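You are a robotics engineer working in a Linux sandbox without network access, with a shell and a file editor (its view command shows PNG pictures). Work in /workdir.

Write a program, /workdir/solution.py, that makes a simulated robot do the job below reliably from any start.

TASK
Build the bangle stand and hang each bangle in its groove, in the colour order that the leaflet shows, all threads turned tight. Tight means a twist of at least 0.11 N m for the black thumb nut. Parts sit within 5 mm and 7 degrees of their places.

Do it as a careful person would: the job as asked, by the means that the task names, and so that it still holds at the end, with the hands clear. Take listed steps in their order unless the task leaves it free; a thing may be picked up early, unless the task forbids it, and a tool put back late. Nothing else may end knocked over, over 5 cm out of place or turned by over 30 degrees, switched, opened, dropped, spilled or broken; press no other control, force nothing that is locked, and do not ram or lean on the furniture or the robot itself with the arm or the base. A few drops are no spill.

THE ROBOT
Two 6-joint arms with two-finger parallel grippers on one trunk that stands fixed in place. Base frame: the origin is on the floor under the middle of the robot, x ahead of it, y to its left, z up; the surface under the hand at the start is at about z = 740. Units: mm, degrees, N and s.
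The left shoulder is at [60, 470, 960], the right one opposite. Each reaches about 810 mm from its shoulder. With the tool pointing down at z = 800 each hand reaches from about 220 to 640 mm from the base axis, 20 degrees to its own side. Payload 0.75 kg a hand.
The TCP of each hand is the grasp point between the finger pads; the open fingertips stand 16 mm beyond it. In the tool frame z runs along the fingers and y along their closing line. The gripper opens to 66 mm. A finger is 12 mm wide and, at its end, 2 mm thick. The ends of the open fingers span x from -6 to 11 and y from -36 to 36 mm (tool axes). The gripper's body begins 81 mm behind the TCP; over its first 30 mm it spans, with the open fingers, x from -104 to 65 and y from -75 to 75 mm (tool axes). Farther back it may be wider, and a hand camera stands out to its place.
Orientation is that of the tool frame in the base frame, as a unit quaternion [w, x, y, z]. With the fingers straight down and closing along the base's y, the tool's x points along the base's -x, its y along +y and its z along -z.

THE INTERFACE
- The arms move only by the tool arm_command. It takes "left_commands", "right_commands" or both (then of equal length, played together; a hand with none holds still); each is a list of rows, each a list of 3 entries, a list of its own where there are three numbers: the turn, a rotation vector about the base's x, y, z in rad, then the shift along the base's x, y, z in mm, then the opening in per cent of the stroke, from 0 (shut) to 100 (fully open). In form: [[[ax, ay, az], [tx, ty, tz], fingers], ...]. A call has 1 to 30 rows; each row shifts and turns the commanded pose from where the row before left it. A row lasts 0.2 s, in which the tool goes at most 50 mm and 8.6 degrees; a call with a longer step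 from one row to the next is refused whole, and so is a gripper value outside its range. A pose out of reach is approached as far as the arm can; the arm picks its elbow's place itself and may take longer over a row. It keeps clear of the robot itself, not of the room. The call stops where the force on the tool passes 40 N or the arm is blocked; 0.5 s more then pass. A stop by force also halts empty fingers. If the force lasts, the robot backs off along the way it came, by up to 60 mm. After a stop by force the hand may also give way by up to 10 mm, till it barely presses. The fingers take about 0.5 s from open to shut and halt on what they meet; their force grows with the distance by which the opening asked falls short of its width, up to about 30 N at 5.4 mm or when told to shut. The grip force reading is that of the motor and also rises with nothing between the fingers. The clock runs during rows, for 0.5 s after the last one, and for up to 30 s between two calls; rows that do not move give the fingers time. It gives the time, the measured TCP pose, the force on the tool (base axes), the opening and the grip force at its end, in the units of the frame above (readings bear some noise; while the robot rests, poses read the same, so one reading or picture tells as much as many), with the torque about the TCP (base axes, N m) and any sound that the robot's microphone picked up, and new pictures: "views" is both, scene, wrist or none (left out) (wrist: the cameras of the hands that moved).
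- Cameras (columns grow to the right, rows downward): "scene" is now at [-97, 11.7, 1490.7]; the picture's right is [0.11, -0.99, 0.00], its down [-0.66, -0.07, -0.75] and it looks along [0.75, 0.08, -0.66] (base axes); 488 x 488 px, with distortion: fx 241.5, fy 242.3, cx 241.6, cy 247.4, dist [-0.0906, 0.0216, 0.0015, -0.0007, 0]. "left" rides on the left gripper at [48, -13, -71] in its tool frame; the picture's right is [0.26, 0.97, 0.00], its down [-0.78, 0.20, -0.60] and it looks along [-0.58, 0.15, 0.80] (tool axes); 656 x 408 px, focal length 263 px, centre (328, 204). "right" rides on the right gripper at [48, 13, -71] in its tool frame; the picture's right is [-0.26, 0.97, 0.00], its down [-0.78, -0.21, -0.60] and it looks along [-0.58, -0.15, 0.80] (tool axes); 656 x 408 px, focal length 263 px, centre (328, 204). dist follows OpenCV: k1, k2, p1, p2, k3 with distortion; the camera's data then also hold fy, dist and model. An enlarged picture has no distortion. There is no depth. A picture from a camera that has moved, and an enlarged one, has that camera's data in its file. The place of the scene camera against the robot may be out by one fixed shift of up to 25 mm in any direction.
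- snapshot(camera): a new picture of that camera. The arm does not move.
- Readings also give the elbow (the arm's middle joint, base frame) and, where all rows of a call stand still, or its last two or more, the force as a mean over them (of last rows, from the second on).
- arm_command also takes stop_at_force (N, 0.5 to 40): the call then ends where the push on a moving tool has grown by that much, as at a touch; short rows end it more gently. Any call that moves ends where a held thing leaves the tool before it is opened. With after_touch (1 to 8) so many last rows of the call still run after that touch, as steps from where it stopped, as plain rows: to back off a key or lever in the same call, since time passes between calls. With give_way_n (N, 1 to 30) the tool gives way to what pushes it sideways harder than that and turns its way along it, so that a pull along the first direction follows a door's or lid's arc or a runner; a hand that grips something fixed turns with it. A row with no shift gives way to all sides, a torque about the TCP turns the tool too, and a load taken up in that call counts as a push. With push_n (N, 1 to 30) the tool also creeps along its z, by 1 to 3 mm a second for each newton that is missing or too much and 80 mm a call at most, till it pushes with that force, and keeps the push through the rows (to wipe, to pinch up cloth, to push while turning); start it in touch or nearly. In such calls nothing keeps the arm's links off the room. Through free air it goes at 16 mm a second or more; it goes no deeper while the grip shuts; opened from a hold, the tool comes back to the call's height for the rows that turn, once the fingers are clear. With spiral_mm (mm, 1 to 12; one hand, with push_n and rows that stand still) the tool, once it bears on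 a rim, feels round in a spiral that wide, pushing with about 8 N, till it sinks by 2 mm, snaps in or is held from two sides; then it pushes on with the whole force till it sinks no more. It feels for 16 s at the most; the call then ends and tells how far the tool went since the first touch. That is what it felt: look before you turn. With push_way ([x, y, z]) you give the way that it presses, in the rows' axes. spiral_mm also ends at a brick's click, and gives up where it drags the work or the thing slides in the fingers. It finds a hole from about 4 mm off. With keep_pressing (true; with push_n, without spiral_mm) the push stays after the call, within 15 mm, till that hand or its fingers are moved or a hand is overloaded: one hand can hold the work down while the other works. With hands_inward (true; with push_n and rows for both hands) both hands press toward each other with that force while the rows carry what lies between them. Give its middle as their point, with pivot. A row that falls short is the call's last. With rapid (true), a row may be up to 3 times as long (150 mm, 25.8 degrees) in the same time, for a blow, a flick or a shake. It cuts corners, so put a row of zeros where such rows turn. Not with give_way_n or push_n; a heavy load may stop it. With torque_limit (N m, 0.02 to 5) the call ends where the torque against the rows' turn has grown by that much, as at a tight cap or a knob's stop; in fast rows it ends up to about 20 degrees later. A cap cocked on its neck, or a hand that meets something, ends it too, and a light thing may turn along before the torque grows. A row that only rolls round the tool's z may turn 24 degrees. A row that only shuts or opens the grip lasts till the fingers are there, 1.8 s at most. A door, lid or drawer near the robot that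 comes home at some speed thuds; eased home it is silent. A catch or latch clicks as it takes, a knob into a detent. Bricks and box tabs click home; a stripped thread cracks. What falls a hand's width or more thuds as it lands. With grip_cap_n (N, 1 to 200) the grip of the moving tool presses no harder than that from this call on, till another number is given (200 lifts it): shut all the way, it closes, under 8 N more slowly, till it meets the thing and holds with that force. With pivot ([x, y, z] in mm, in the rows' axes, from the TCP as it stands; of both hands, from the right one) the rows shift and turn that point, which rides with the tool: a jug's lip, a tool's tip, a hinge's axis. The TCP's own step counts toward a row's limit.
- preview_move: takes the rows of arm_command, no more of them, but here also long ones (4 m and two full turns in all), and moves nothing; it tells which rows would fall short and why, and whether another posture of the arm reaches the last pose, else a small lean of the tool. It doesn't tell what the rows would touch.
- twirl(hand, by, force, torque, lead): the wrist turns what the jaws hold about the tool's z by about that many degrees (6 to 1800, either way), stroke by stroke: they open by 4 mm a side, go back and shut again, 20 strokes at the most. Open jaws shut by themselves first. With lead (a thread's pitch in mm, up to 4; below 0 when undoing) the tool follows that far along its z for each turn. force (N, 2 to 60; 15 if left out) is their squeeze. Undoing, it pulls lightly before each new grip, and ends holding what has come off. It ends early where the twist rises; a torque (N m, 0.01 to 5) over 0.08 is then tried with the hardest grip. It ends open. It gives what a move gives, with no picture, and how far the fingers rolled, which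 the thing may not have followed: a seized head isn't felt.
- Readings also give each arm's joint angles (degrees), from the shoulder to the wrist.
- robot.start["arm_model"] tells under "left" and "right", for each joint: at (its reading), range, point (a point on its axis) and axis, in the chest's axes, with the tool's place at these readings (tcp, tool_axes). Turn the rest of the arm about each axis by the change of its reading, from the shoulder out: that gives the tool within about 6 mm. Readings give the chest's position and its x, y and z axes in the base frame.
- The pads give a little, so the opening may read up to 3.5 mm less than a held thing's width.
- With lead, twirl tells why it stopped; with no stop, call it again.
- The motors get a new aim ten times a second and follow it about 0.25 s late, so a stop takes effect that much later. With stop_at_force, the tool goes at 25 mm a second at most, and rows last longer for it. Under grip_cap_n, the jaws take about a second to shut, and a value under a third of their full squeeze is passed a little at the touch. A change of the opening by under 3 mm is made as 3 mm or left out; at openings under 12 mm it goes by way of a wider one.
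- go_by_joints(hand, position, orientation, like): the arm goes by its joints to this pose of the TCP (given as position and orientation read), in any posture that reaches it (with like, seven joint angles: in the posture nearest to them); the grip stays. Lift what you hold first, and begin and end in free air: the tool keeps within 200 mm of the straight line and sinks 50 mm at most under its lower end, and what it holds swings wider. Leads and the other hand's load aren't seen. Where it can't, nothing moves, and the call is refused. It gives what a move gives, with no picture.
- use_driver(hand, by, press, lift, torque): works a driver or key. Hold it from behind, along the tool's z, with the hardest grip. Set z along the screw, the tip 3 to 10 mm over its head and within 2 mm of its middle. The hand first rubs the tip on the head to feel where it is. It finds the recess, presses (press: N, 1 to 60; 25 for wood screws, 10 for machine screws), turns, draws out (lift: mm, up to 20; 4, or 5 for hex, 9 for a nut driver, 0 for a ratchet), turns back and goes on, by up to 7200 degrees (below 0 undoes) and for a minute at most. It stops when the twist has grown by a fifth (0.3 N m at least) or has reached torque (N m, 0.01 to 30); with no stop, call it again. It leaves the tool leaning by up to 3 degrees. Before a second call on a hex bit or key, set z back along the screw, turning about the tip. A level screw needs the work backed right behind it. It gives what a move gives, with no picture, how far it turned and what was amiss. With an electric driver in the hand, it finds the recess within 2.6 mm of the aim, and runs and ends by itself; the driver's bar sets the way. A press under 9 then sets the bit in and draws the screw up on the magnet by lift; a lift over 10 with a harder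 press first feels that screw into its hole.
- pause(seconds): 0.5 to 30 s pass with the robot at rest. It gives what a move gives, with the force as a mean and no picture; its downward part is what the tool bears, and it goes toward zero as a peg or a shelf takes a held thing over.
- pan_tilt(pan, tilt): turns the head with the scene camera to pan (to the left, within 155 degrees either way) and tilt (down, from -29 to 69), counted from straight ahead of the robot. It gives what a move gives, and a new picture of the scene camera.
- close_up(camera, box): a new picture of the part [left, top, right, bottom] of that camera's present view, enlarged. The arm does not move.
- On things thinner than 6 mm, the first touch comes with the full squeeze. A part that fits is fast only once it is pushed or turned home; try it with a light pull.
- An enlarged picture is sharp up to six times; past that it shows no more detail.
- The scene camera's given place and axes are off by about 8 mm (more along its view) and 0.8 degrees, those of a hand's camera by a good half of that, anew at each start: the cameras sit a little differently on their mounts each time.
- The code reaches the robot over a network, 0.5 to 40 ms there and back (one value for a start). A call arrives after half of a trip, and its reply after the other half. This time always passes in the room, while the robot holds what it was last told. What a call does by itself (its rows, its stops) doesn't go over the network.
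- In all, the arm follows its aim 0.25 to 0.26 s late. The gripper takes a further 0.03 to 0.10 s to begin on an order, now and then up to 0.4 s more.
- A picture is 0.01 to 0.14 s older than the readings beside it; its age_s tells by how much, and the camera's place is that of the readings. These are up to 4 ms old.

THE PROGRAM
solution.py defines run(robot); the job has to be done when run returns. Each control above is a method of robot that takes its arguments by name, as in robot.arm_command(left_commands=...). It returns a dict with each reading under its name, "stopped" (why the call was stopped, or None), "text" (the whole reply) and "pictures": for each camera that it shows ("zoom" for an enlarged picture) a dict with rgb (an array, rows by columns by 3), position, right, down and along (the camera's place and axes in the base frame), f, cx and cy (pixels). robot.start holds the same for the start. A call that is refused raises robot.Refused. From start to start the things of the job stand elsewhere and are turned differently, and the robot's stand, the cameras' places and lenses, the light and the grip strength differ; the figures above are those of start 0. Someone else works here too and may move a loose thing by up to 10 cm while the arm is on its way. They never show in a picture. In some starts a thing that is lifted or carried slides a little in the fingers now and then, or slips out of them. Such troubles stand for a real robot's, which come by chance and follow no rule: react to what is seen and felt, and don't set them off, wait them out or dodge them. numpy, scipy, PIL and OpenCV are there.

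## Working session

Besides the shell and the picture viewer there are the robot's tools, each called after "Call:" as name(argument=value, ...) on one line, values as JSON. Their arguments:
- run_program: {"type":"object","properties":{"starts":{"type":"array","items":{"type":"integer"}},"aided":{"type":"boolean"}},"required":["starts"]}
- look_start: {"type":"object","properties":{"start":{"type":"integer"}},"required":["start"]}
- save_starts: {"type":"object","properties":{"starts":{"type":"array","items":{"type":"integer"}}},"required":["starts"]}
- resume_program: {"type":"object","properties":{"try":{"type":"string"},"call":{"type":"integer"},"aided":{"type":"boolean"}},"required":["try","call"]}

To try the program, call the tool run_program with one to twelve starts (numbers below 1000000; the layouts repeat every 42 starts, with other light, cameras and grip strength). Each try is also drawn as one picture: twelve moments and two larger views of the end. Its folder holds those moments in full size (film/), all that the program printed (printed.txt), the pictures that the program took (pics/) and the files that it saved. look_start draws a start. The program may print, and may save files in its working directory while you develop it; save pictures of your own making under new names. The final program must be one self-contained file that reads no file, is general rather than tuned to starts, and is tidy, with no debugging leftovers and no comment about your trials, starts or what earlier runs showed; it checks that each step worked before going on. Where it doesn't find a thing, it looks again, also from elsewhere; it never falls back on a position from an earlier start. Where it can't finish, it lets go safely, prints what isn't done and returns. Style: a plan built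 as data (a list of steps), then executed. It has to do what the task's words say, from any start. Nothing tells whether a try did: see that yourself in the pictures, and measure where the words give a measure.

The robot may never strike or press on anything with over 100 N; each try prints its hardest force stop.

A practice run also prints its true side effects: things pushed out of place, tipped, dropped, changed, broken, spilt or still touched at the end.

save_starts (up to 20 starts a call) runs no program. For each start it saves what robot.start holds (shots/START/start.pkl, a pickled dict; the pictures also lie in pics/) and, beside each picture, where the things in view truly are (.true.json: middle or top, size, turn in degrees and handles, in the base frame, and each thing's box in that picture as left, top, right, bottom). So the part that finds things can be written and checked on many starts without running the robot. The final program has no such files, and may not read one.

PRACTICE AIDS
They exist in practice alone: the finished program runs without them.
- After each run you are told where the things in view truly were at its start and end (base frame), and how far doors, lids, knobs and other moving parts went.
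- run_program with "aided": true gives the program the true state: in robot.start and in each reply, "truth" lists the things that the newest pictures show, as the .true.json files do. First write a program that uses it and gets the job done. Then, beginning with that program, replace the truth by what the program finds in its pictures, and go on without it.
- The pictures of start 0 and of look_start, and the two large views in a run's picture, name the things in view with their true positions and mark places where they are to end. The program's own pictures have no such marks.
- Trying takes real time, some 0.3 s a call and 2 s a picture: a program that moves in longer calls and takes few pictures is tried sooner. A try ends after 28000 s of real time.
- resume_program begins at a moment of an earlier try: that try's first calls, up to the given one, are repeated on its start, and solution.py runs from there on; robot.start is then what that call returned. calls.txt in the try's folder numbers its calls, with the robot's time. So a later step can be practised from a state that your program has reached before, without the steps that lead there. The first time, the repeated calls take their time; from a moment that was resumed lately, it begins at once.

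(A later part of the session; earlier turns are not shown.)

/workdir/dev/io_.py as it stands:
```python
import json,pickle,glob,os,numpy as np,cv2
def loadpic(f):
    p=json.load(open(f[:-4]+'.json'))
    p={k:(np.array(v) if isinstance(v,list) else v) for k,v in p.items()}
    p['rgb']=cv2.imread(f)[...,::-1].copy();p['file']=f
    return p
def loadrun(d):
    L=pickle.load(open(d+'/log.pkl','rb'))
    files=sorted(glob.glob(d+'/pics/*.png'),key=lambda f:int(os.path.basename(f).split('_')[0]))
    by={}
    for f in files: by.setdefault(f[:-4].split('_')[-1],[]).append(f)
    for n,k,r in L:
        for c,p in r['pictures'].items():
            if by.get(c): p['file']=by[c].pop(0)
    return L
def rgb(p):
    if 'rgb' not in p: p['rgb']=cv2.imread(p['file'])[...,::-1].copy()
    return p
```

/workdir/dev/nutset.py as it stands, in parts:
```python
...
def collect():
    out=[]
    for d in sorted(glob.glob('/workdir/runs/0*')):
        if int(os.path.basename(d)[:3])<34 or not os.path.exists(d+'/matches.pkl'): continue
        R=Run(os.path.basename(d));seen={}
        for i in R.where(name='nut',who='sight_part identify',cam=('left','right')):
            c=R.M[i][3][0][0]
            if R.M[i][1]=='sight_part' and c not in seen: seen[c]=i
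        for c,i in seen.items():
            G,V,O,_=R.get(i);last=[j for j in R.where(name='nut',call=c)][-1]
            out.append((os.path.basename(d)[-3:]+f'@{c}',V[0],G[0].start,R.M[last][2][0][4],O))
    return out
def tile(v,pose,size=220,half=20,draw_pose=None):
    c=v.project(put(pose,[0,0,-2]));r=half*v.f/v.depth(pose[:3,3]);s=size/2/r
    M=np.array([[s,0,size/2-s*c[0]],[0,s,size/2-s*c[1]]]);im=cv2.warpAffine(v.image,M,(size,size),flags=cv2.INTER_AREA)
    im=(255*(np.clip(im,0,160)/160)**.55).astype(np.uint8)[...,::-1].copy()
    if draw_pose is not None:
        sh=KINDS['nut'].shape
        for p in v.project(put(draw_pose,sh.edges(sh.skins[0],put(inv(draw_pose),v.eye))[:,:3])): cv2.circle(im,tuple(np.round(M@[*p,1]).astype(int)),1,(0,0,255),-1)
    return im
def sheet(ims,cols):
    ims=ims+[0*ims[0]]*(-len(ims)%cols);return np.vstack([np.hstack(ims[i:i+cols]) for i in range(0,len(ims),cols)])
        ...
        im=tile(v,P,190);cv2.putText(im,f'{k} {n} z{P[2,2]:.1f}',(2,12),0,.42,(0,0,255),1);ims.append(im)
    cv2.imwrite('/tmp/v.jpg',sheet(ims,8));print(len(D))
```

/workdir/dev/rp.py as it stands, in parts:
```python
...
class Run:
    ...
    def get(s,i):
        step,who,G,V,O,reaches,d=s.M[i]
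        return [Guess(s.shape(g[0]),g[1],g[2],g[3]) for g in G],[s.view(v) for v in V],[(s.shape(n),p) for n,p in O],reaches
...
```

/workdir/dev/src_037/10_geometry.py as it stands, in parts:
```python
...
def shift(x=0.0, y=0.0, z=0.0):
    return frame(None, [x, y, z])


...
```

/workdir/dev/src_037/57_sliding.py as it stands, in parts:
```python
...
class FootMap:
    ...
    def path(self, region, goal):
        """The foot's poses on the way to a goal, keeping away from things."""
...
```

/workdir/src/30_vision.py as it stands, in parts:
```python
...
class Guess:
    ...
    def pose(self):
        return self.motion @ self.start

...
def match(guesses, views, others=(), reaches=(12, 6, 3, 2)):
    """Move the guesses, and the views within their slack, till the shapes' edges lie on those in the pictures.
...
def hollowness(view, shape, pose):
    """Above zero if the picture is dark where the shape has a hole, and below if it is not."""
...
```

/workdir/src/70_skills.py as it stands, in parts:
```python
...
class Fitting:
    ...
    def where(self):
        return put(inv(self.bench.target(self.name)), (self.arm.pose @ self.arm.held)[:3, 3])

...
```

```bash
cd /workdir; awk '/^== 13 /,/^== 19 /' runs/037_start200/log.txt | grep -vE "identify|settle|stroke w" | cut -c1-175
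```

```text
== 13 put the top nut in its place (call 387, sim 317, real 646, cpu 30)
   388 travel left [306.7, 287.8, 1036.3] tilt 44 q [14, -30, 133, 47, 61, -76] off [0.3, 0.2, 2.1]
   390 sight left True 0.98 172 chg [0.2, 0.0] res [[0.4, 0.1]]
   391 travel right [536.7, -172.4, 798.1] tilt 34 q [25, 36, 95, 49, 29, -80] off [2.3, -0.3, 2.5]
   392 sight_part [-0.8, 0.8, 1.1] 1.2 0.61 40
   395 grip 20.4
   398 travel right [382.9, 87.6, 990.4] tilt 35 q [61, 34, 60, 2, 51, -3] off [-0.6, 2.4, 2.4]
   402 measure [(0.31, 21), (0.91, 119), (0.91, 409)] chg [2.9, 0.7] at [3.2, 3.8, 33.6] [-0.5, -0.2, 0.0] drift [0.4, 0.4, 0.9] par [0.1, 0.3]
   406 measure [(0.36, 35), (0.92, 116), (0.91, 411)] chg [2.2, 0.5] at [5.6, -3.6, 32.2] [0.2, 6.2, 0.0] drift [0.3, 0.3, 0.7] par [0.0, 0.2]
   411 measure [(0.34, 31), (0.86, 101), (0.9, 368)] chg [0.7, 1.0] at [0.1, -0.2, 14.4] [-1.1, -0.3, 0.0] drift [0.4, 0.3, 1.0] par [0.1, 0.1]
   415 measure [(0.37, 33), (0.86, 102), (0.92, 366)] chg [1.7, 0.6] at [-0.0, -0.2, 14.4] [-2.5, -0.6, 0.0] drift [0.6, 0.3, 1.0] par [0.0, 0.0]
   430 measure [(0.36, 30), (1.0, 88), (0.9, 347)] chg [1.2, 0.7] at [0.3, 0.7, 8.0] [0.1, 1.0, -0.0] drift [0.4, 0.3, 0.9] par [0.1, 0.3]
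   434 measure [(0.4, 38), (1.0, 91), (0.92, 348)] chg [0.3, 0.5] at [2.6, 1.1, 8.9] [8.2, 8.1, 0.0] drift [0.4, 0.3, 0.8] par [0.0, 0.1]
   439 measure [(0.68, 53), (0.82, 82), (0.9, 333)] chg [4.2, 0.1] at [-2.2, 4.0, 9.7] [-0.0, 0.7, -0.0] drift [0.6, 0.3, 1.1] par [0.3, 1.5]
Trying to put the top nut in its place: the nut does not go home
   442 measure [(0.68, 46), (0.82, 78), (0.89, 328)] chg [0.6, 0.4] at [-2.2, 3.9, 9.8] [0.3, 0.6, -0.0] drift [0.6, 0.4, 1.0] par [0.0, 0.1]
   449 measure [(0.68, 48), (0.8, 98), (0.91, 360)] chg [0.4, 0.2] at [-6.4, -2.2, 12.2] [0.8, -1.5, 0.0] drift [0.8, 0.4, 0.8] par [0.1, 1.7]
   464 measure [(0.63, 44), (1.0, 61), (0.88, 279)] chg [0.4, 0.3] at [-0.0, 0.1, 4.0] [0.3, 1.0, 0.0] drift [0.4, 0.4, 0.9] par [0.1, 0.6]
   469 measure [(0.64, 183), (1.0, 74), (0.88, 376)] chg [2.2, 1.6] at [0.1, 0.0, 4.1] [-0.1, 1.3, 0.0] drift [0.6, 0.3, 0.9] par [0.0, 0.3]
== 14 turn the top nut tight (call 469, sim 366, real 744, cpu 38)
   469 turning left 0 [98.6, -201.4]
   470 travel right [451.7, -253.5, 1036.3] tilt 44 q [11, 12, 91, 46, 84, -105] off [-1.6, -1.3, -1.2]
   472 sight right True 1.0 122 chg [0.1, 0.0] res [[0.2, 0.0]]
   473 travel left [384.0, 93.8, 988.7] tilt 0 q [50, 26, 68, 3, 88, 151] off [-1.1, 1.7, -2.1]
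   477 measure [(0.78, 172), (1.0, 115), (0.9, 459)] chg [0.6, 0.8] at [0.1, 0.1, 3.9] [-0.9, 1.0, 0.0] drift [1.2, 0.5, 1.2] par [0.1, 0.2]
   481 stroke 17 (np.float64(1.0), np.float64(0.04)) []
   483 stroke 17 (np.float64(1.0), np.float64(0.07)) []
   485 stroke 17 (np.float64(1.0), np.float64(0.02)) []
   489 measure [(0.81, 135), (1.0, 112), (0.89, 428)] chg [2.1, 0.6] at [-0.2, -0.2, 1.8] [-0.3, 0.9, 0.0] drift [0.8, 0.5, 0.8] par [0.1, 0.1]
   491 stroke 17 (np.float64(1.0), np.float64(0.05)) []
   493 stroke 17 (np.float64(1.0), np.float64(0.03)) []
   495 stroke 17 (np.float64(1.0), np.float64(0.05)) []
   499 measure [(0.79, 133), (1.0, 106), (0.87, 404)] chg [2.6, 0.4] at [-0.5, -0.1, -0.8] [-0.0, 0.7, 0.0] drift [1.2, 0.5, 1.0] par [0.1, 0.1]
   501 stroke 17 (np.float64(1.0), np.float64(0.04)) []
   503 stroke 17 (np.float64(0.25), inf) ['stopped in row 7 (left hand): the torque grew by the amount asked; the commanded pose is now the measured one']
   508 stroke 3 (np.float64(1.0), np.float64(0.15)) []
   511 stroke 17 (np.float64(0.0), inf) ['stopped in row 3 (left hand): the torque grew by the amount asked; the commanded pose is now the measured one']
   516 stroke 3 (np.float64(1.0), np.float64(0.17)) []
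   519 stroke 17 (np.float64(0.0), inf) ['stopped in row 3 (left hand): the torque grew by the amount asked; the commanded pose is now the measured one']
   525 stroke 3 (np.float64(1.0), np.float64(0.21)) []
   529 measure [(0.74, 121), (1.0, 110), (0.87, 401)] chg [1.0, 0.1] at [-0.4, -0.2, -1.8] [-0.1, 0.7, 0.0] drift [1.2, 0.6, 1.2] par [0.1, 0.2]
== 15 put the middle nut in its place (call 531, sim 471, real 922, cpu 41)
   532 travel left [306.7, 287.8, 1036.3] tilt 44 q [14, -29, 133, 47, 61, -77] off [1.2, -1.1, 1.4]
   534 sight left True 0.97 167 chg [0.1, 0.0] res [[0.4, 0.1]]
   535 travel right [501.9, -171.4, 813.1] tilt 10 q [31, 45, 69, 12, 72, 56] off [1.0, -1.8, 0.0]
   536 sight_part [0.8, -1.5, 0.6] 2.0 0.68 50
   542 grip 20.4
   545 travel right [365.6, 8.5, 940.4] tilt 10 q [56, 35, 62, 8, 74, 143] off [0.8, -2.5, -5.2]
   549 measure [(0.72, 65), (0.96, 49), (0.95, 268)] chg [1.1, 0.9] at [-0.6, -1.5, 25.8] [0.3, 0.5, -0.0] drift [1.1, 0.3, 0.5] par [0.2, 0.5]
   553 measure [(0.71, 65), (0.92, 34), (0.93, 248)] chg [0.3, 0.4] at [-0.6, 1.3, 14.8] [-0.1, 0.0, -0.0] drift [1.1, 0.2, 0.4] par [0.1, 0.4]
   568 measure [(0.71, 62), (0.6, 26), (0.93, 234)] chg [0.2, 0.5] at [0.4, -0.3, 4.1] [0.1, 1.4, 0.0] drift [0.9, 0.2, 0.5] par [0.0, 0.5]
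   573 measure [(0.71, 157), (0.66, 29), (0.93, 289)] chg [2.3, 1.6] at [-0.1, 1.8, 4.2] [0.1, 1.2, 0.0] drift [0.7, 0.4, 0.4] par [0.1, 0.4]
== 16 turn the middle nut tight (call 573, sim 508, real 999, cpu 45)
   573 turning left 0 [91.8, -208.2]
   574 travel right [451.7, -253.5, 1036.3] tilt 44 q [11, 12, 90, 46, 84, -104] off [0.4, 2.2, 1.6]
   576 sight right True 1.0 118 chg [0.0, 0.0] res [[0.1, 0.0]]
   577 travel left [365.2, 15.4, 938.7] tilt 0 q [57, 39, 53, 3, 88, 151] off [-0.0, -0.6, 4.7]
   581 measure [(0.78, 170), (0.42, 18), (0.89, 411)] chg [0.7, 1.3] at [-0.2, -0.1, 4.2] [-0.6, 1.2, 0.0] drift [0.7, 0.3, 0.8] par [0.1, 0.7]
   585 stroke 17 (np.float64(1.0), np.float64(0.06)) []
   590 stroke 17 (np.float64(1.0), np.float64(0.04)) []
   593 stroke 17 (np.float64(1.0), np.float64(0.03)) []
   597 measure [(0.78, 122), (0.31, 14), (0.9, 345)] chg [2.1, 0.4] at [-1.2, -0.7, 2.1] [-0.1, 1.1, 0.0] drift [0.8, 0.4, 0.8] par [0.1, 0.3]
   600 stroke 17 (np.float64(1.0), np.float64(0.05)) []
   603 stroke 17 (np.float64(1.0), np.float64(0.03)) []
   606 stroke 17 (np.float64(1.0), np.float64(0.04)) []
   610 measure [(0.71, 114), (0.29, 12), (0.9, 324)] chg [2.8, 0.6] at [-1.0, -0.7, -0.7] [0.5, 1.4, -0.0] drift [0.7, 0.5, 0.9] par [0.0, 0.1]
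   615 stroke 17 (np.float64(1.0), np.float64(0.03)) []
   618 stroke 17 (np.float64(0.3125), inf) ['stopped in row 7 (left hand): the torque grew by the amount asked; the commanded pose is now the measured one']
   622 stroke 3 (np.float64(1.0), np.float64(0.18)) []
   624 stroke 17 (np.float64(0.0), inf) ['stopped in row 3 (left hand): the torque grew by the amount asked; the commanded pose is now the measured one']
   629 stroke 3 (np.float64(1.0), np.float64(0.04)) []
   633 stroke 17 (np.float64(0.125), inf) ['stopped in row 4 (left hand): the torque grew by the amount asked; the commanded pose is now the measured one']
   638 stroke 3 (np.float64(1.0), np.float64(0.18)) []
   641 stroke 17 (np.float64(0.0), inf) ['stopped in row 4 (left hand): the torque grew by the amount asked; the commanded pose is now the measured one']
   646 stroke 3 (np.float64(1.0), np.float64(0.09)) []
   651 stroke 17 (np.float64(0.0), inf) ['stopped in row 4 (left hand): the torque grew by the amount asked; the commanded pose is now the measured one']
   656 stroke 3 (np.float64(1.0), np.float64(0.14)) []
Trying to turn the middle nut tight: the middle nut does not run down
   658 turning left 0 [91.9, -208.1]
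   659 travel left [365.7, 15.7, 933.9] tilt 0 q [57, 40, 54, 3, 88, 151] off [0.0, -0.3, 2.9]
   663 measure [(0.75, 162), (0.3, 13), (0.9, 408)] chg [1.4, 0.6] at [-0.8, -0.3, -2.0] [-0.0, 1.2, 0.0] drift [0.8, 0.3, 0.7] par [0.1, 0.2]
   668 stroke 17 (np.float64(0.0), inf) ['stopped in row 3 (left hand): the torque grew by the amount asked; the commanded pose is now the measured one']
   673 stroke 3 (np.float64(1.0), np.float64(0.17)) []
   676 stroke 17 (np.float64(0.0), inf) ['stopped in row 4 (left hand): the torque grew by the amount asked; the commanded pose is now the measured one']
   681 stroke 3 (np.float64(1.0), np.float64(0.17)) []
   686 stroke 17 (np.float64(0.0), inf) ['stopped in row 4 (left hand): the torque grew by the amount asked; the commanded pose is now the measured one']
   692 stroke 3 (np.float64(1.0), np.float64(0.21)) []
   696 measure [(0.73, 113), (0.33, 15), (0.9, 331)] chg [0.2, 0.4] at [-0.6, -0.5, -2.1] [0.4, 1.5, -0.0] drift [1.2, 0.4, 1.1] par [0.1, 0.1]
== 17 put the low nut in its place (call 698, sim 678, real 1332, cpu 51)
   699 travel left [306.7, 287.8, 1036.3] tilt 44 q [15, -29, 133, 47, 60, -75] off [0.2, -1.9, 2.0]
   701 sight left True 0.98 176 chg [0.0, 0.0] res [[0.3, 0.2]]
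   702 travel right [516.6, -257.8, 813.8] tilt 1 q [26, 36, 84, 1, 60, -65] off [1.1, 1.1, 2.5]
   703 sight_part [-0.6, 0.8, -0.8] 1.7 0.63 57
   709 grip 20.7
   712 travel right [347.7, -62.0, 890.5] tilt 0 q [56, 29, 81, 3, 70, -24] off [-3.4, -1.2, -0.2]
   716 measure [(0.54, 46), (1.0, 28), (0.88, 254)] chg [1.0, 1.1] at [-1.8, 1.7, 31.3] [0.6, -1.1, 0.0] drift [0.4, 0.2, 0.5] par [0.0, 0.3]
   720 measure [(0.56, 33), (0.58, 7), (0.86, 209)] chg [0.6, 0.5] at [-1.2, 0.1, 14.2] [0.0, -0.4, 0.0] drift [0.5, 0.4, 0.5] par [0.0, 0.1]
   728 measure [(0.52, 30), (0.67, 8), (0.88, 201)] chg [0.3, 0.2] at [0.8, 0.2, 5.5] [-0.1, -0.1, -0.0] drift [0.5, 0.4, 0.5] par [0.0, 0.1]
   733 measure [(0.72, 157), (0.67, 8), (0.89, 272)] chg [1.2, 0.8] at [-0.0, -0.4, 4.8] [-0.1, -0.7, -0.0] drift [0.3, 0.4, 0.6] par [0.1, 0.2]
== 18 turn the low nut tight (call 733, sim 707, real 1390, cpu 55)
   733 turning right 0 [206.6, -93.4]
   734 travel right [343.7, -66.2, 888.8] tilt 0 q [56, 30, 81, 3, 71, -154] off [-0.7, 2.6, -1.8]
   738 measure [(0.88, 155), (0.75, 9), (0.9, 222)] chg [0.7, 1.2] at [-0.2, -0.4, 4.0] [1.1, -0.8, 0.0] drift [0.6, 0.3, 0.5] par [0.0, 0.2]
   742 stroke 17 (np.float64(1.0), np.float64(0.07)) []
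   746 stroke 17 (np.float64(1.0), np.float64(0.03)) []
   748 stroke 17 (np.float64(1.0), np.float64(0.02)) []
   752 measure [(0.73, 101), (0.67, 8), (0.88, 169)] chg [2.5, 0.4] at [-0.1, -0.5, 1.5] [1.5, -1.1, -0.0] drift [0.5, 0.3, 0.6] par [0.0, 0.1]
   754 stroke 17 (np.float64(1.0), np.float64(0.04)) []
   757 stroke 17 (np.float64(1.0), np.float64(0.05)) []
   759 stroke 17 (np.float64(1.0), np.float64(0.02)) []
   763 measure [(0.66, 82), (0.83, 10), (0.83, 185)] chg [2.6, 0.3] at [-0.4, -0.9, -1.1] [1.6, -1.4, -0.0] drift [0.5, 0.4, 0.4] par [0.1, 0.2]
   766 stroke 17 (np.float64(1.0), np.float64(0.03)) []
   768 stroke 17 (np.float64(0.3125), inf) ['stopped in row 7 (right hand): the torque grew by the amount asked; the commanded pose is now the measured one']
   773 stroke 3 (np.float64(1.0), np.float64(0.06)) []
   777 stroke 17 (np.float64(0.0625), inf) ['stopped in row 4 (right hand): the torque grew by the amount asked; the commanded pose is now the measured one']
   783 stroke 3 (np.float64(1.0), np.float64(0.18)) []
   787 stroke 17 (np.float64(0.0625), inf) ['stopped in row 4 (right hand): the torque grew by the amount asked; the commanded pose is now the measured one']
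   792 stroke 3 (np.float64(1.0), np.float64(0.16)) []
   794 stroke 17 (np.float64(0.0625), inf) ['stopped in row 4 (right hand): the torque grew by the amount asked; the commanded pose is now the measured one']
   799 stroke 3 (np.float64(1.0), np.float64(0.11)) []
   801 stroke 17 (np.float64(0.0625), inf) ['stopped in row 4 (right hand): the torque grew by the amount asked; the commanded pose is now the measured one']
   806 stroke 3 (np.float64(1.0), np.float64(0.19)) []
Trying to turn the low nut tight: the low nut does not run down
   808 turning right 0 [206.6, -93.4]
   809 travel right [343.9, -66.4, 883.0] tilt 0 q [56, 29, 82, 3, 69, -154] off [2.1, -1.0, 5.1]
   810 foot [361.1, -2.3] 75.3 1.0 vs expected [2.0, 1.1]
   813 measure [(0.76, 136), (0.83, 10), (0.86, 252)] chg [1.0, 1.9] at [-0.8, -0.3, -1.8] [0.8, 0.2, -0.0] drift [0.5, 0.3, 0.8] par [0.2, 0.6]
   817 stroke 17 (np.float64(0.0625), inf) ['stopped in row 4 (right hand): the torque grew by the amount asked; the commanded pose is now the measured one']
   822 stroke 3 (np.float64(1.0), np.float64(0.16)) []
   824 stroke 17 (np.float64(0.0625), inf) ['stopped in row 4 (right hand): the torque grew by the amount asked; the commanded pose is now the measured one']
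   829 stroke 3 (np.float64(1.0), np.float64(0.13)) []
   832 stroke 17 (np.float64(0.0625), inf) ['stopped in row 4 (right hand): the torque grew by the amount asked; the commanded pose is now the measured one']
   838 stroke 3 (np.float64(1.0), np.float64(0.15)) []
   842 stroke 17 (np.float64(0.0625), inf) ['stopped in row 4 (right hand): the torque grew by the amount asked; the commanded pose is now the measured one']
   847 stroke 3 (np.float64(1.0), np.float64(0.14)) []
   849 stroke 17 (np.float64(0.0625), inf) ['stopped in row 4 (right hand): the torque grew by the amount asked; the commanded pose is now the measured one']
   853 stroke 3 (np.float64(1.0), np.float64(0.14)) []
   855 stroke 17 (np.float64(0.0625), inf) ['stopped in row 4 (right hand): the torque grew by the amount asked; the commanded pose is now the measured one']
   859 stroke 3 (np.float64(1.0), np.float64(0.15)) []
   861 stroke 17 (np.float64(0.0625), inf) ['stopped in row 4 (right hand): the torque grew by the amount asked; the commanded pose is now the measured one']
   866 stroke 3 (np.float64(1.0), np.float64(0.14)) []
   871 stroke 17 (np.float64(0.0625), inf) ['stopped in row 4 (right hand): the torque grew by the amount asked; the commanded pose is now the measured one']
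   876 stroke 3 (np.float64(1.0), np.float64(0.13)) []
   879 stroke 17 (np.float64(0.0625), inf) ['stopped in row 4 (right hand): the torque grew by the amount asked; the commanded pose is now the measured one']
Trying to turn the low nut tight: the low nut does not run down
   881 turning right 0 [206.8, -93.2]
   882 travel right [341.3, -66.5, 882.2] tilt 0 q [56, 29, 82, 3, 69, -155] off [3.1, 0.8, 5.6]
   886 measure [(0.78, 137), (0.92, 11), (0.89, 258)] chg [0.2, 0.3] at [-1.2, -0.2, -2.0] [0.7, -0.3, 0.0] drift [0.4, 0.3, 0.6] par [0.0, 0.3]
   890 stroke 17 (np.float64(0.0625), inf) ['stopped in row 4 (right hand): the torque grew by the amount asked; the commanded pose is now the measured one']
   895 stroke 3 (np.float64(1.0), np.float64(0.17)) []
   898 stroke 17 (np.float64(0.0625), inf) ['stopped in row 4 (right hand): the torque grew by the amount asked; the commanded pose is now the measured one']
   903 stroke 3 (np.float64(1.0), np.float64(0.12)) []
   905 stroke 17 (np.float64(0.0625), inf) ['stopped in row 4 (right hand): the torque grew by the amount asked; the commanded pose is now the measured one']
   911 stroke 3 (np.float64(1.0), np.float64(0.15)) []
   914 stroke 17 (np.float64(0.0625), inf) ['stopped in row 4 (right hand): the torque grew by the amount asked; the commanded pose is now the measured one']
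   919 stroke 3 (np.float64(1.0), np.float64(0.13)) []
   923 stroke 17 (np.float64(0.0625), inf) ['stopped in row 4 (right hand): the torque grew by the amount asked; the commanded pose is now the measured one']
   928 stroke 3 (np.float64(1.0), np.float64(0.16)) []
   930 stroke 17 (np.float64(0.0), inf) ['stopped in row 4 (right hand): the torque grew by the amount asked; the commanded pose is now the measured one']
   935 stroke 3 (np.float64(1.0), np.float64(0.13)) []
   938 stroke 17 (np.float64(0.0625), inf) ['stopped in row 4 (right hand): the torque grew by the amount asked; the commanded pose is now the measured one']
   944 stroke 3 (np.float64(1.0), np.float64(0.19)) []
   948 measure [(0.77, 93), (0.83, 10), (0.88, 199)] chg [0.1, 0.2] at [-1.4, -0.5, -2.0] [1.0, -0.4, 0.0] drift [0.7, 0.3, 0.6] par [0.0, 0.1]
== 19 put the orange bangle in its place (call 950, sim 975, real 1875, cpu 63)
```

```bash
cd /workdir; cat > dev/t_snd.py <<'E'
from rp import *
import glob,os,re,collections
for d in sorted(glob.glob('/workdir/runs/03[4-7]*')):
    if not os.path.exists(d+'/log.pkl'): continue
    L=loadrun(d);c=collections.Counter();mz=[]
    for i,(n,k,r) in enumerate(L):
        t=r.get('text','') if isinstance(r,dict) else ''
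        for m in re.findall(r'(?i)(?:sound|heard)[^\n]*',t): c[m[:70]]+=1
        if n=='arm_command' and k.get('rapid') and len(k.get('left_commands') or k.get('right_commands'))<=5 and not k.get('torque_limit'):
            h='left' if k.get('left_commands') else 'right'
            if r[h+'_width']<25: mz.append(r[h+'_moment'][2])
    print(os.path.basename(d),dict(c),np.round(mz,2).tolist()[:14], 'grip',max(max(r.get('left_gripper_force',0),r.get('right_gripper_force',0)) for n,k,r in L if isinstance(r,dict)))
E
/tmp/py dev/t_snd.py
```

```text
python3.13: can't open file '/workdir/dev/dev/t_snd.py': [Errno 2] No such file or directory
```

```bash
cd /workdir; /tmp/py t_snd.py
```

```text
034_start134 {} [] grip 34.0
035_start134 {} [0.34, 0.21, 0.31] grip 33.8
037_start200 {} [0.15, 0.17, 0.21, 0.18, 0.04, 0.18, 0.09, 0.14, 0.17, 0.17, 0.21, 0.06, 0.18, 0.16] grip 21.8
037_start201 {'heard: thud': 1} [0.29, 0.18, 0.21, 0.33] grip 31.1
037_start202 {'heard: thud': 1} [0.17, 0.04, 0.2, 0.25] grip 28.1
037_start203 {} [] grip 33.5
037_start204 {} [] grip 23.9
037_start205 {} [] grip 24.4
037_start206 {} [0.33] grip 34.0
037_start207 {} [0.26, 0.27, -0.26] grip 34.0
```

```bash
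cd /workdir; cat > dev/t_held.py <<'E'
from nutset import *
ims=[]
for d in sorted(glob.glob('/workdir/runs/03[4-7]*')):
    if not os.path.exists(d+'/matches.pkl'): continue
    R=Run(os.path.basename(d));prev=-99
    for i in R.where(name='nut',who='measure'):
        if abs(R.M[i][2][0][2][3,3]-2.5**2)>.1: continue
        call=R.M[i][3][0][0];first_=call-prev>25;prev=call
        if not first_ and R.M[i][2][0][5]>.5: continue
        res=[]
        for dx,dz in product((0,-3.5,3.5),repeat=2):
            G,V,O,re=R.get(i);hand=V[0].cam
            rd=R.L[call-R.base-1][2] if False else None
            mount=V[0].pose   # camera axes
            # tool x,z from the camera: approximate
            s=SIDE[hand];Rm=np.array([[.26*s,.97,0],[-.78,.2*s,-.6],[-.58,.15*s,.8]]).T;T=V[0].pose[:3,:3]@Rm.T
            off=T@[dx,0,dz];G[0].start=shift(*off)@G[0].start;G[0].about=G[0].about+off
            D=match(G,V,O,(8,8,4,2) if dx or dz else re)
            P0=R.M[i][2][0][1]
            res.append((G[0].share,G[0].count,hollowness(V[0],G[0].shape,D[0]@G[0].pose),T.T@(G[0].pose-P0)[:3,3],D[0]@G[0].pose))
        b=max(res,key=lambda r:r[0]**2*r[1]);o=res[0]
        print(os.path.basename(d)[-3:],call,'F' if first_ else ' ','orig',round(o[0],2),o[1],round(o[2],2),o[3].round(1),'best',round(b[0],2),b[1],round(b[2],2),b[3].round(1))
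        if norm(b[3]-o[3])>1.5:
            for r in (o,b):
                im=tile(V[0],o[4],200,draw_pose=r[4]);cv2.putText(im,f'{os.path.basename(d)[-3:]}@{call} {r[0]:.2f}',(2,12),0,.42,(0,255,0),1);ims.append(im)
cv2.imwrite('/tmp/v.jpg',sheet(ims,8))
E
/tmp/py t_held.py
```

```text
134 501 F orig 0.58 45 0.0 [0.1 0.6 1.2] best 0.6 46 0.0 [0.1 0.7 1. ]
134 577 F orig 0.68 52 -0.25 [-0.2 -0.2  3. ] best 0.68 55 -0.25 [-0.2 -0.1  3.3]
134 707 F orig 0.74 79 0.65 [ 0.6  0.1 -0.1] best 0.74 80 0.65 [ 0.7  0.1 -0.5]
134 468 F orig 0.63 51 0.0 [ 1.4 -0.3  2.2] best 0.64 52 0.0 [ 1.2 -0.4  2.5]
134 552 F orig 0.74 54 -0.25 [0.  0.1 1.7] best 0.78 57 -0.25 [ 0.3 -0.1  1.6]
134 642 F orig 0.72 75 0.67 [ 0.5 -0.1 -0.1] best 0.73 77 0.67 [ 0.3 -0.1 -0.1]
200 400 F orig 0.31 21 -0.25 [ 1.6  2.4 -0.3] best 0.4 23 0.04 [-2.9  1.3 -1.2]
200 404   orig 0.36 35 0.0 [-1.  -1.7  0.9] best 0.51 37 0.0 [ 0.3  0.9 -3.6]
200 409   orig 0.34 31 0.0 [-0.   0.3 -0.6] best 0.44 31 0.0 [ 1.4 -1.  -4.8]
200 413   orig 0.37 33 0.0 [-0.  -1.3 -1.2] best 0.37 33 0.0 [-0.  -1.3 -1.2]
200 428   orig 0.36 30 0.0 [ 0.7  0.6 -0.8] best 0.52 33 0.0 [ 2.1 -0.4 -4.4]
200 432   orig 0.4 38 0.0 [ 0.1 -0.  -0.3] best 0.68 49 0.0 [ 1.7 -1.1 -4.4]
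200 547 F orig 0.72 65 -0.25 [ 1.  -0.4  0.2] best 0.74 64 -0.25 [ 1.3 -0.4 -0.2]
200 714 F orig 0.54 46 0.1 [-0.1 -0.9 -0.5] best 0.63 56 0.12 [ 0.9 -0.7 -2.7]
201 500 F orig 0.65 60 0.72 [ 0.6 -0.9  0.3] best 0.66 61 0.72 [ 0.5 -0.9  0.3]
201 588 F orig 0.63 42 -0.25 [-0.7  0.8  1.5] best 0.65 48 -0.25 [-0.6  1.2  2. ]
201 721 F orig 0.62 70 0.69 [3.1 2.5 0.5] best 0.62 70 0.69 [3.1 2.5 0.5]
201 740   orig 0.5 39 -0.25 [0.5 0.6 0.3] best 0.5 39 -0.25 [0.5 0.6 0.3]
202 423 F orig 0.71 67 0.0 [ 0.  -0.3  4.2] best 0.71 67 0.0 [ 0.  -0.3  4.2]
202 537 F orig 0.54 38 -0.1 [-1.1  0.2  2.2] best 0.62 44 -0.25 [-1.2  0.3  3.5]
202 554   orig 0.49 36 0.07 [-0.4 -0.1  0.3] best 0.59 38 -0.25 [-2.3 -0.   5.5]
202 565   orig 0.45 34 0.35 [ 0.2  0.  -0.1] best 0.57 43 -0.25 [-2.3  0.1  6.2]
202 578   orig 0.48 36 0.32 [ 0.1  0.2 -0.2] best 0.59 40 -0.25 [-2.1  0.4  5.4]
202 593   orig 0.43 34 0.31 [-0.  -0.   0.2] best 0.58 40 -0.25 [-2.2  0.   5.9]
202 609   orig 0.45 35 0.29 [ 0.1  0.1 -0.1] best 0.56 37 0.42 [ 1.3 -0.3 -3.6]
202 629   orig 0.5 31 0.17 [-0.5  0.4  0.5] best 0.7 38 0.44 [ 1.7 -0.  -5.4]
202 646   orig 0.41 30 0.3 [-0.  -0.2 -0. ] best 0.54 39 -0.25 [-2.  -0.   5.1]
202 660   orig 0.5 37 0.24 [-0.1 -0.1  0.4] best 0.58 38 -0.25 [-2.4 -0.1  5.8]
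202 676   orig 0.44 32 0.27 [ 0.4  0.2 -0.6] best 0.56 36 0.36 [ 1.5  0.3 -3.2]
202 690   orig 0.43 31 -0.25 [-0.7  0.   1.8] best 0.57 41 -0.25 [-2.6 -0.2  5.6]
202 705   orig 0.49 38 -0.25 [-0.2 -0.2  0.6] best 0.57 37 -0.25 [-2.1 -0.1  4.6]
202 718   orig 0.42 34 -0.25 [-0.6  0.3  0.8] best 0.57 38 -0.25 [-2.  -0.1  3.1]
202 724   orig 0.43 44 -0.25 [-0.   0.1  0.6] best 0.53 44 -0.25 [-2.2  0.3  5.7]
202 774 F orig 0.76 41 -0.25 [ 0.9 -0.5 -0.4] best 0.76 41 -0.25 [ 0.9 -0.5 -0.4]
206 581 F orig 0.76 53 -0.25 [1.1 0.4 4.3] best 0.78 54 -0.25 [1.  0.4 4.6]
206 674 F orig 0.83 64 0.0 [-3.8  0.9 -1.3] best 0.88 60 0.0 [-3.5  0.7 -1.9]
206 1030 F orig 0.69 92 0.0 [-1.2 -0.7  2.9] best 0.72 86 0.0 [-1.3 -0.4  2.8]
206 1113   orig 0.44 24 -0.25 [-2.9 -2.5 -0.6] best 0.5 30 -0.25 [-5.  -3.   0.8]
206 1128   orig 0.42 29 -0.25 [-0.3 -1.5  0.3] best 0.45 27 -0.25 [-2.2 -0.5  1.3]
206 1143   orig 0.39 29 -0.25 [ 0.3 -1.5  0.3] best 0.46 31 -0.25 [-1.9 -0.1  1.1]
206 1147   orig 0.35 25 -0.25 [ 0.5 -0.3  1. ] best 0.44 40 -0.22 [ 0.1 -0.3  4.5]
206 1156   orig 0.32 31 -0.18 [ 0.4 -0.6  1.7] best 0.32 31 -0.18 [ 0.4 -0.6  1.7]
206 1160   orig 0.32 36 -0.21 [ 0.2  0.5 -0.1] best 0.32 36 -0.21 [ 0.2  0.5 -0.1]
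206 1167   orig 0.29 24 -0.18 [-0.6  0.  -0.9] best 0.29 24 -0.18 [-0.6  0.  -0.9]
206 1171   orig 0.39 26 -0.19 [ 0.4 -0.2 -0.7] best 0.42 27 -0.24 [-2.3  0.3  3.2]
206 1182   orig 0.21 18 -0.25 [-4.  -0.5  1.1] best 0.3 20 -0.25 [-5.2  0.2  3.8]
206 1186   orig 0.48 29 0.12 [-0.8  0.5  0.1] best 0.77 54 0.36 [-2.6  2.4  6.5]
206 1193   orig 0.44 27 0.6 [-0.7  0.2  2.4] best 0.48 29 0.58 [-2.4  0.4  4.4]
207 485 F orig 0.78 56 0.1 [1.3 0.1 1.1] best 0.78 58 0.13 [1.6 0.2 1.1]
207 575 F orig 0.62 46 0.25 [-0.7  0.3 -0.9] best 0.62 46 0.25 [-0.7  0.3 -0.9]
207 1033 F orig 0.59 49 -0.25 [ 0.9 -0.5  0.8] best 0.68 55 -0.25 [1.7 0.1 0.3]
207 1163 F orig 0.85 106 0.48 [ 1.5 -0.5 -0.3] best 0.85 107 0.48 [ 1.4 -0.5 -0.3]
```

View /tmp/v.jpg

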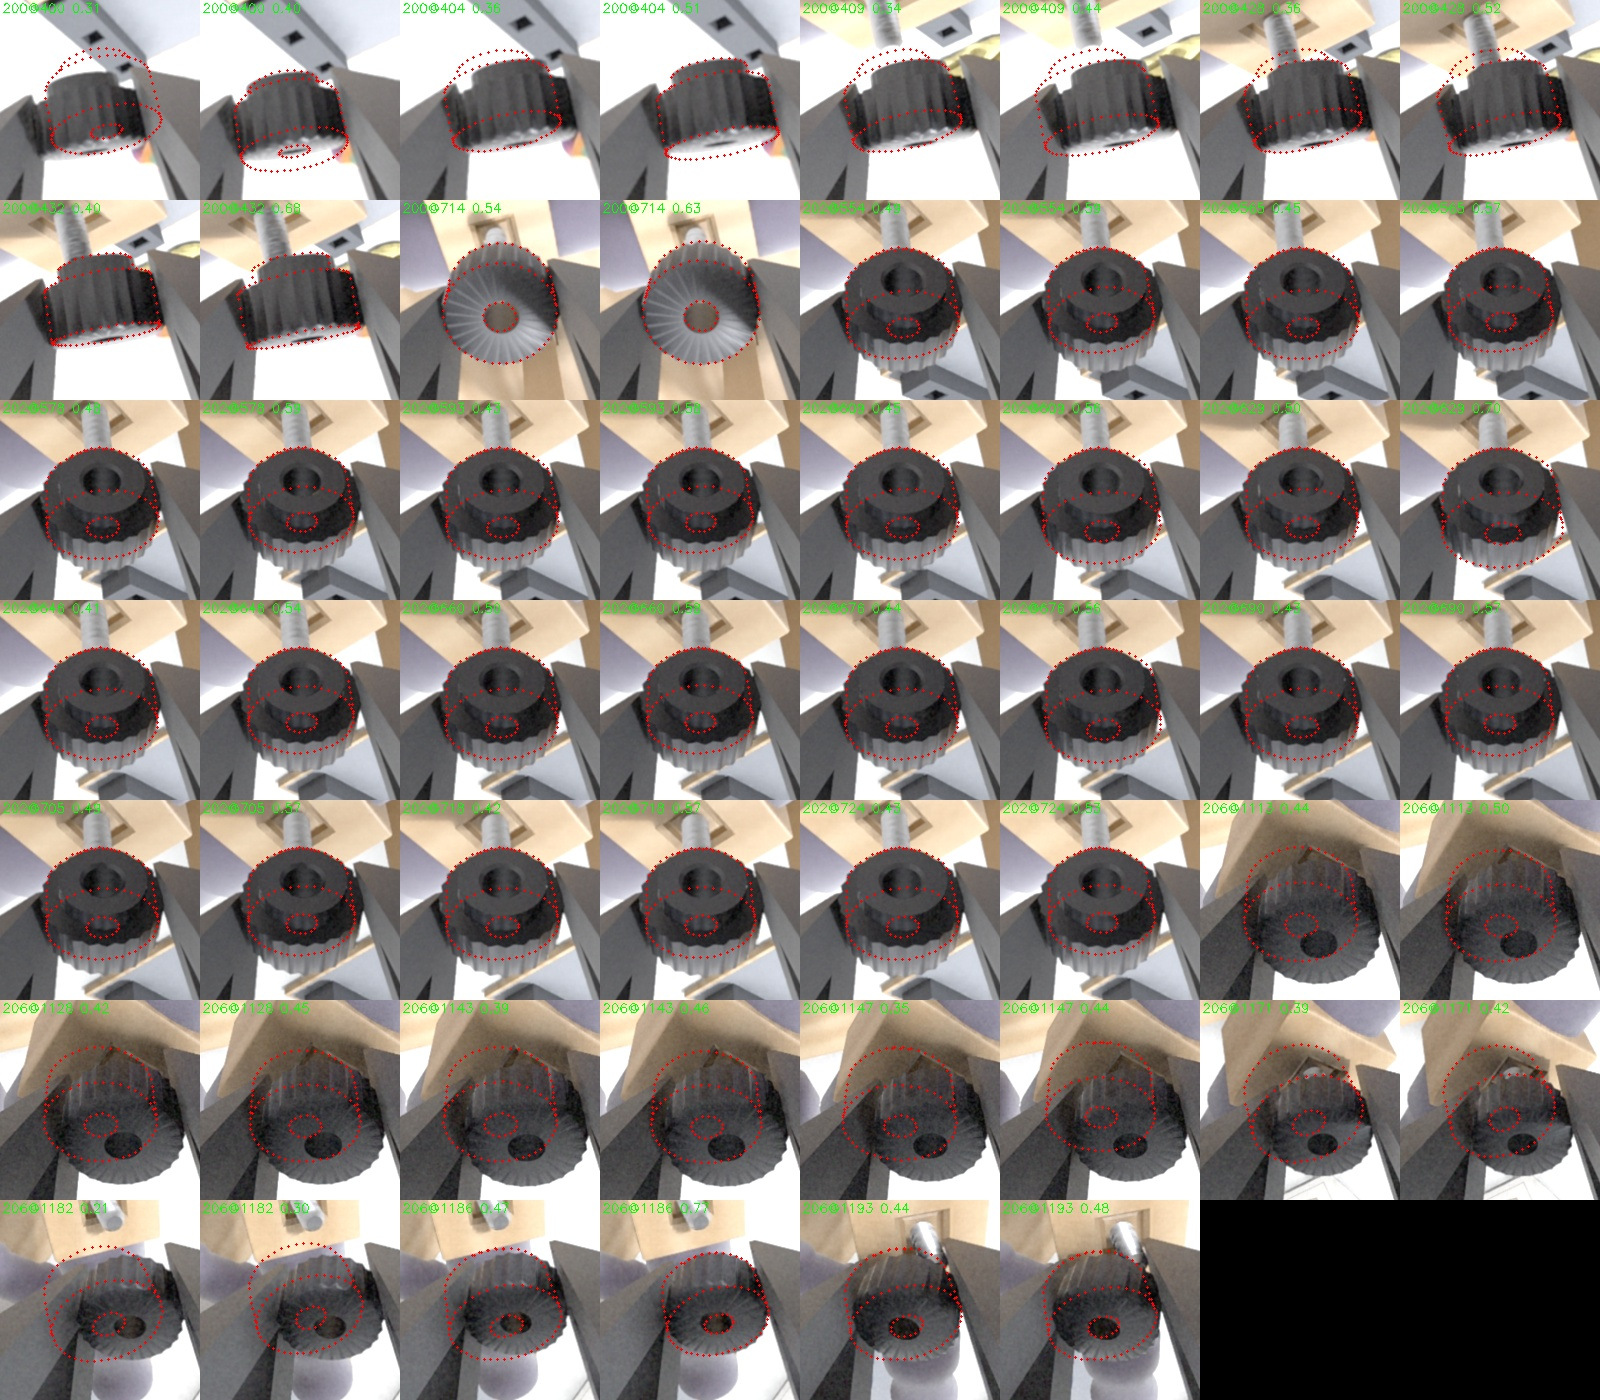

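```bash
cd /workdir; awk '/^== 17 /,/^== 18 /' runs/037_start206/log.txt | grep -vE "identify|stroke w" | cut -c1-165 | awk '$1>1015 && $1<1135 || /Trying/' | head -70; ls runs/037_start206/o10[0-9][0-9]_low_nut.jpg
```

```text
Trying to put the low nut in its place: there is no room to put the nut down
Trying to put the low nut in its place: there is no room to put the nut down
Trying to put the low nut in its place: there is no room to put the nut down
Trying to put the low nut in its place: there is no room to put the nut down
Trying to put the low nut in its place: there is no room to put the nut downls: cannot access 'runs/037_start206/o10[0-9][0-9]_low_nut.jpg': No such file or directory
```

```bash
cd /workdir; grep -nE "^==|Trying" runs/037_start206/log.txt | tail -22 | cut -c1-140; grep -vE "identify|stroke w" runs/037_start206/log.txt | cut -c1-165 | awk '($1+0)>1015 && ($1+0)<1120' | head -50
```

```text
196:== 11 put the middle roll in its place (call 454, sim 383, real 737, cpu 34)
219:== 12 put the top roll in its place (call 517, sim 440, real 830, cpu 38)
237:== 13 put the top nut in its place (call 567, sim 480, real 898, cpu 41)
252:== 14 turn the top nut tight (call 600, sim 508, real 954, cpu 45)
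286:== 15 put the middle nut in its place (call 655, sim 611, real 1181, cpu 49)
292:Trying to put the middle nut in its place: the nut lies otherwise than it seemed
319:Trying to put the middle nut in its place: the nut does not go in
341:Trying to put the middle nut in its place: the nut does not go in
364:Trying to put the middle nut in its place: the nut does not go in
388:Trying to put the middle nut in its place: the nut does not go in
393:== 16 turn the middle nut tight (call 1015, sim 865, real 1748, cpu 74)
415:Trying to turn the middle nut tight: the middle nut has not stayed on its stud
439:Trying to turn the middle nut tight: the right arm was stopped: stopped in row 1 (right hand): the force on the tool passed its limit at
445:Trying to turn the middle nut tight: the right arm was stopped: stopped in row 1 (right hand): the force on the tool passed its limit at
451:Trying to turn the middle nut tight: the right arm was stopped: stopped in row 1 (right hand): the force on the tool passed its limit at
456:Trying to turn the middle nut tight: the right arm was stopped: stopped in row 1 (right hand): the force on the tool passed its limit at
458:== 17 put the low nut in its place (call 1214, sim 1000, real 2082, cpu 94)
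459:Trying to put the low nut in its place: there is no room to put the nut down
460:Trying to put the low nut in its place: there is no room to put the nut down
461:Trying to put the low nut in its place: there is no room to put the nut down
462:Trying to put the low nut in its place: there is no room to put the nut down
463:Trying to put the low nut in its place: there is no room to put the nut down
  1016 travel left [274.5, 242.4, 1036.3] tilt 44 q [37, -29, 133, 29, 41, -43] off [1.2, 0.6, 2.8]
  1018 sight left True 1.0 180 chg [0.0, 0.0] res [[0.2, 0.0]]
  1019 travel right [493.1, -180.0, 803.4] tilt 20 q [28, 35, 91, 21, 42, 97] off [0.6, 2.2, 1.8]
  1020 sight_part [-0.3, 0.3, -0.2] 1.7 0.82 53
  1022 settle [-1.2, 0.4, 0.5] -> [-0.8, 0.4, 0.6] 0.1 n 1 
  1024 settle [-0.1, 1.8, 1.2] -> [-0.8, 0.0, 0.8] 0.6 n 1 
  1025 grip 20.0
  1028 travel right [377.1, -23.8, 936.0] tilt 69 q [66, 20, 117, -127, 32, 137] off [0.9, -0.3, -0.4]
  1032 measure [(0.69, 92), (0.5, 11), (0.91, 208)] chg [3.2, 3.2] at [-1.5, -6.1, 30.3] [2.7, 1.0, 0.0] drift [2.0, 0.1, 1.3] par [0.1, 1.0]
  1035 settle [-0.4, -0.2, 2.3] -> [-0.1, 0.2, 0.2] 0.6 n 2 
  1038 measure [(0.74, 97), (0.25, 6), (0.9, 224)] chg [0.8, 2.0] at [0.5, -0.5, 14.1] [1.2, 0.9, 0.0] drift [2.2, 0.1, 1.2] par [0.1, 1.1]
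  1044 settle [0.3, 0.4, 1.6] -> [-0.2, 1.1, 0.7] 1.8 n 6 NO
  1048 settle [-0.1, 1.2, 7.2] -> [1.1, 0.2, 3.9] 2.2 n 4 NO
  1050 settle [1.4, -0.4, 0.8] -> [-0.3, 0.7, 0.8] 0.5 n 1 
  1053 measure [(0.69, 102), (0.33, 8), (0.87, 226)] chg [0.3, 0.4] at [2.5, -2.2, 15.0] [1.2, 0.8, 0.0] drift [2.4, 0.2, 1.4] par [0.1, 1.0]
  1059 settle [2.3, 2.2, 2.5] -> [0.3, 0.6, 0.3] 1.6 n 6 NO
  1063 settle [0.3, 0.7, 6.8] -> [-1.2, 0.1, -0.0] 1.6 n 4 NO
  1068 measure [(0.75, 85), (0.5, 6), (0.9, 221)] chg [0.6, 0.2] at [5.0, 3.9, 4.2] [-0.9, 1.6, 0.0] drift [1.6, 0.1, 1.0] par [0.1, 1.8]
  1073 measure [(0.28, 59), (0.5, 6), (0.86, 268)] chg [2.5, 0.3] at [-1.0, 1.5, 4.4] [-0.2, -0.0, -0.0] drift [2.3, 0.3, 1.0] par [0.0, 0.4]
  1074 travel right [366.6, -67.3, 1014.6] tilt 19 q [54, 14, 83, -2, 62, -7] off [-1.9, -0.2, -2.3]
  1076 travel right [371.8, -23.9, 959.9] tilt 13 q [58, 28, 70, -8, 68, 10] off [-0.6, -0.9, -0.5]
  1077 sight_part [0.0, 0.3, -1.2] 1.9 0.89 77
  1081 settle [-0.4, -0.2, -1.4] -> [-0.3, 0.7, -1.3] 0.3 n 3 NO
  1083 settle [-0.5, 0.7, 1.4] -> [0.4, -0.1, -0.4] 0.5 n 1 
  1084 grip 20.3
  1087 travel right [383.2, -23.7, 941.3] tilt 14 q [60, 33, 66, -15, 72, 61] off [0.2, -0.5, 1.2]
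  1091 measure [(0.77, 55), (0.0, 0), (0.03, 9)] chg [1.8, 0.5] at [0.8, 0.7, 33.3] [-0.3, -0.1, 0.0] drift [1.1, 0.4, 0.4] par [0.0, 0.0]
  1095 settle [-0.3, 1.2, 8.3] -> [2.7, 2.4, 7.9] 1.2 n 3 NO
  1098 measure [(0.82, 60), (0.03, 1), (0.04, 12)] chg [0.3, 0.3] at [2.6, -2.1, 22.1] [-1.2, -0.5, 0.0] drift [0.9, 0.3, 0.9] par [0.0, 0.1]
  1104 settle [2.7, 2.1, 9.7] -> [-2.9, 1.7, 1.0] 0.9 n 6 NO
  1108 settle [-2.8, 1.5, 7.5] -> [-6.5, 7.3, 6.5] 1.8 n 4 NO
  1112 settle [-8.5, 4.9, -1.6] -> [-0.8, 0.8, -0.7] 0.3 n 3 
  1115 measure [(0.44, 24), (0.0, 0), (0.01, 3)] chg [3.8, 0.2] at [-2.8, -0.4, 14.1] [-0.3, -0.3, -0.0] drift [1.3, 0.0, 0.0] par [0.0, 0.0]
```

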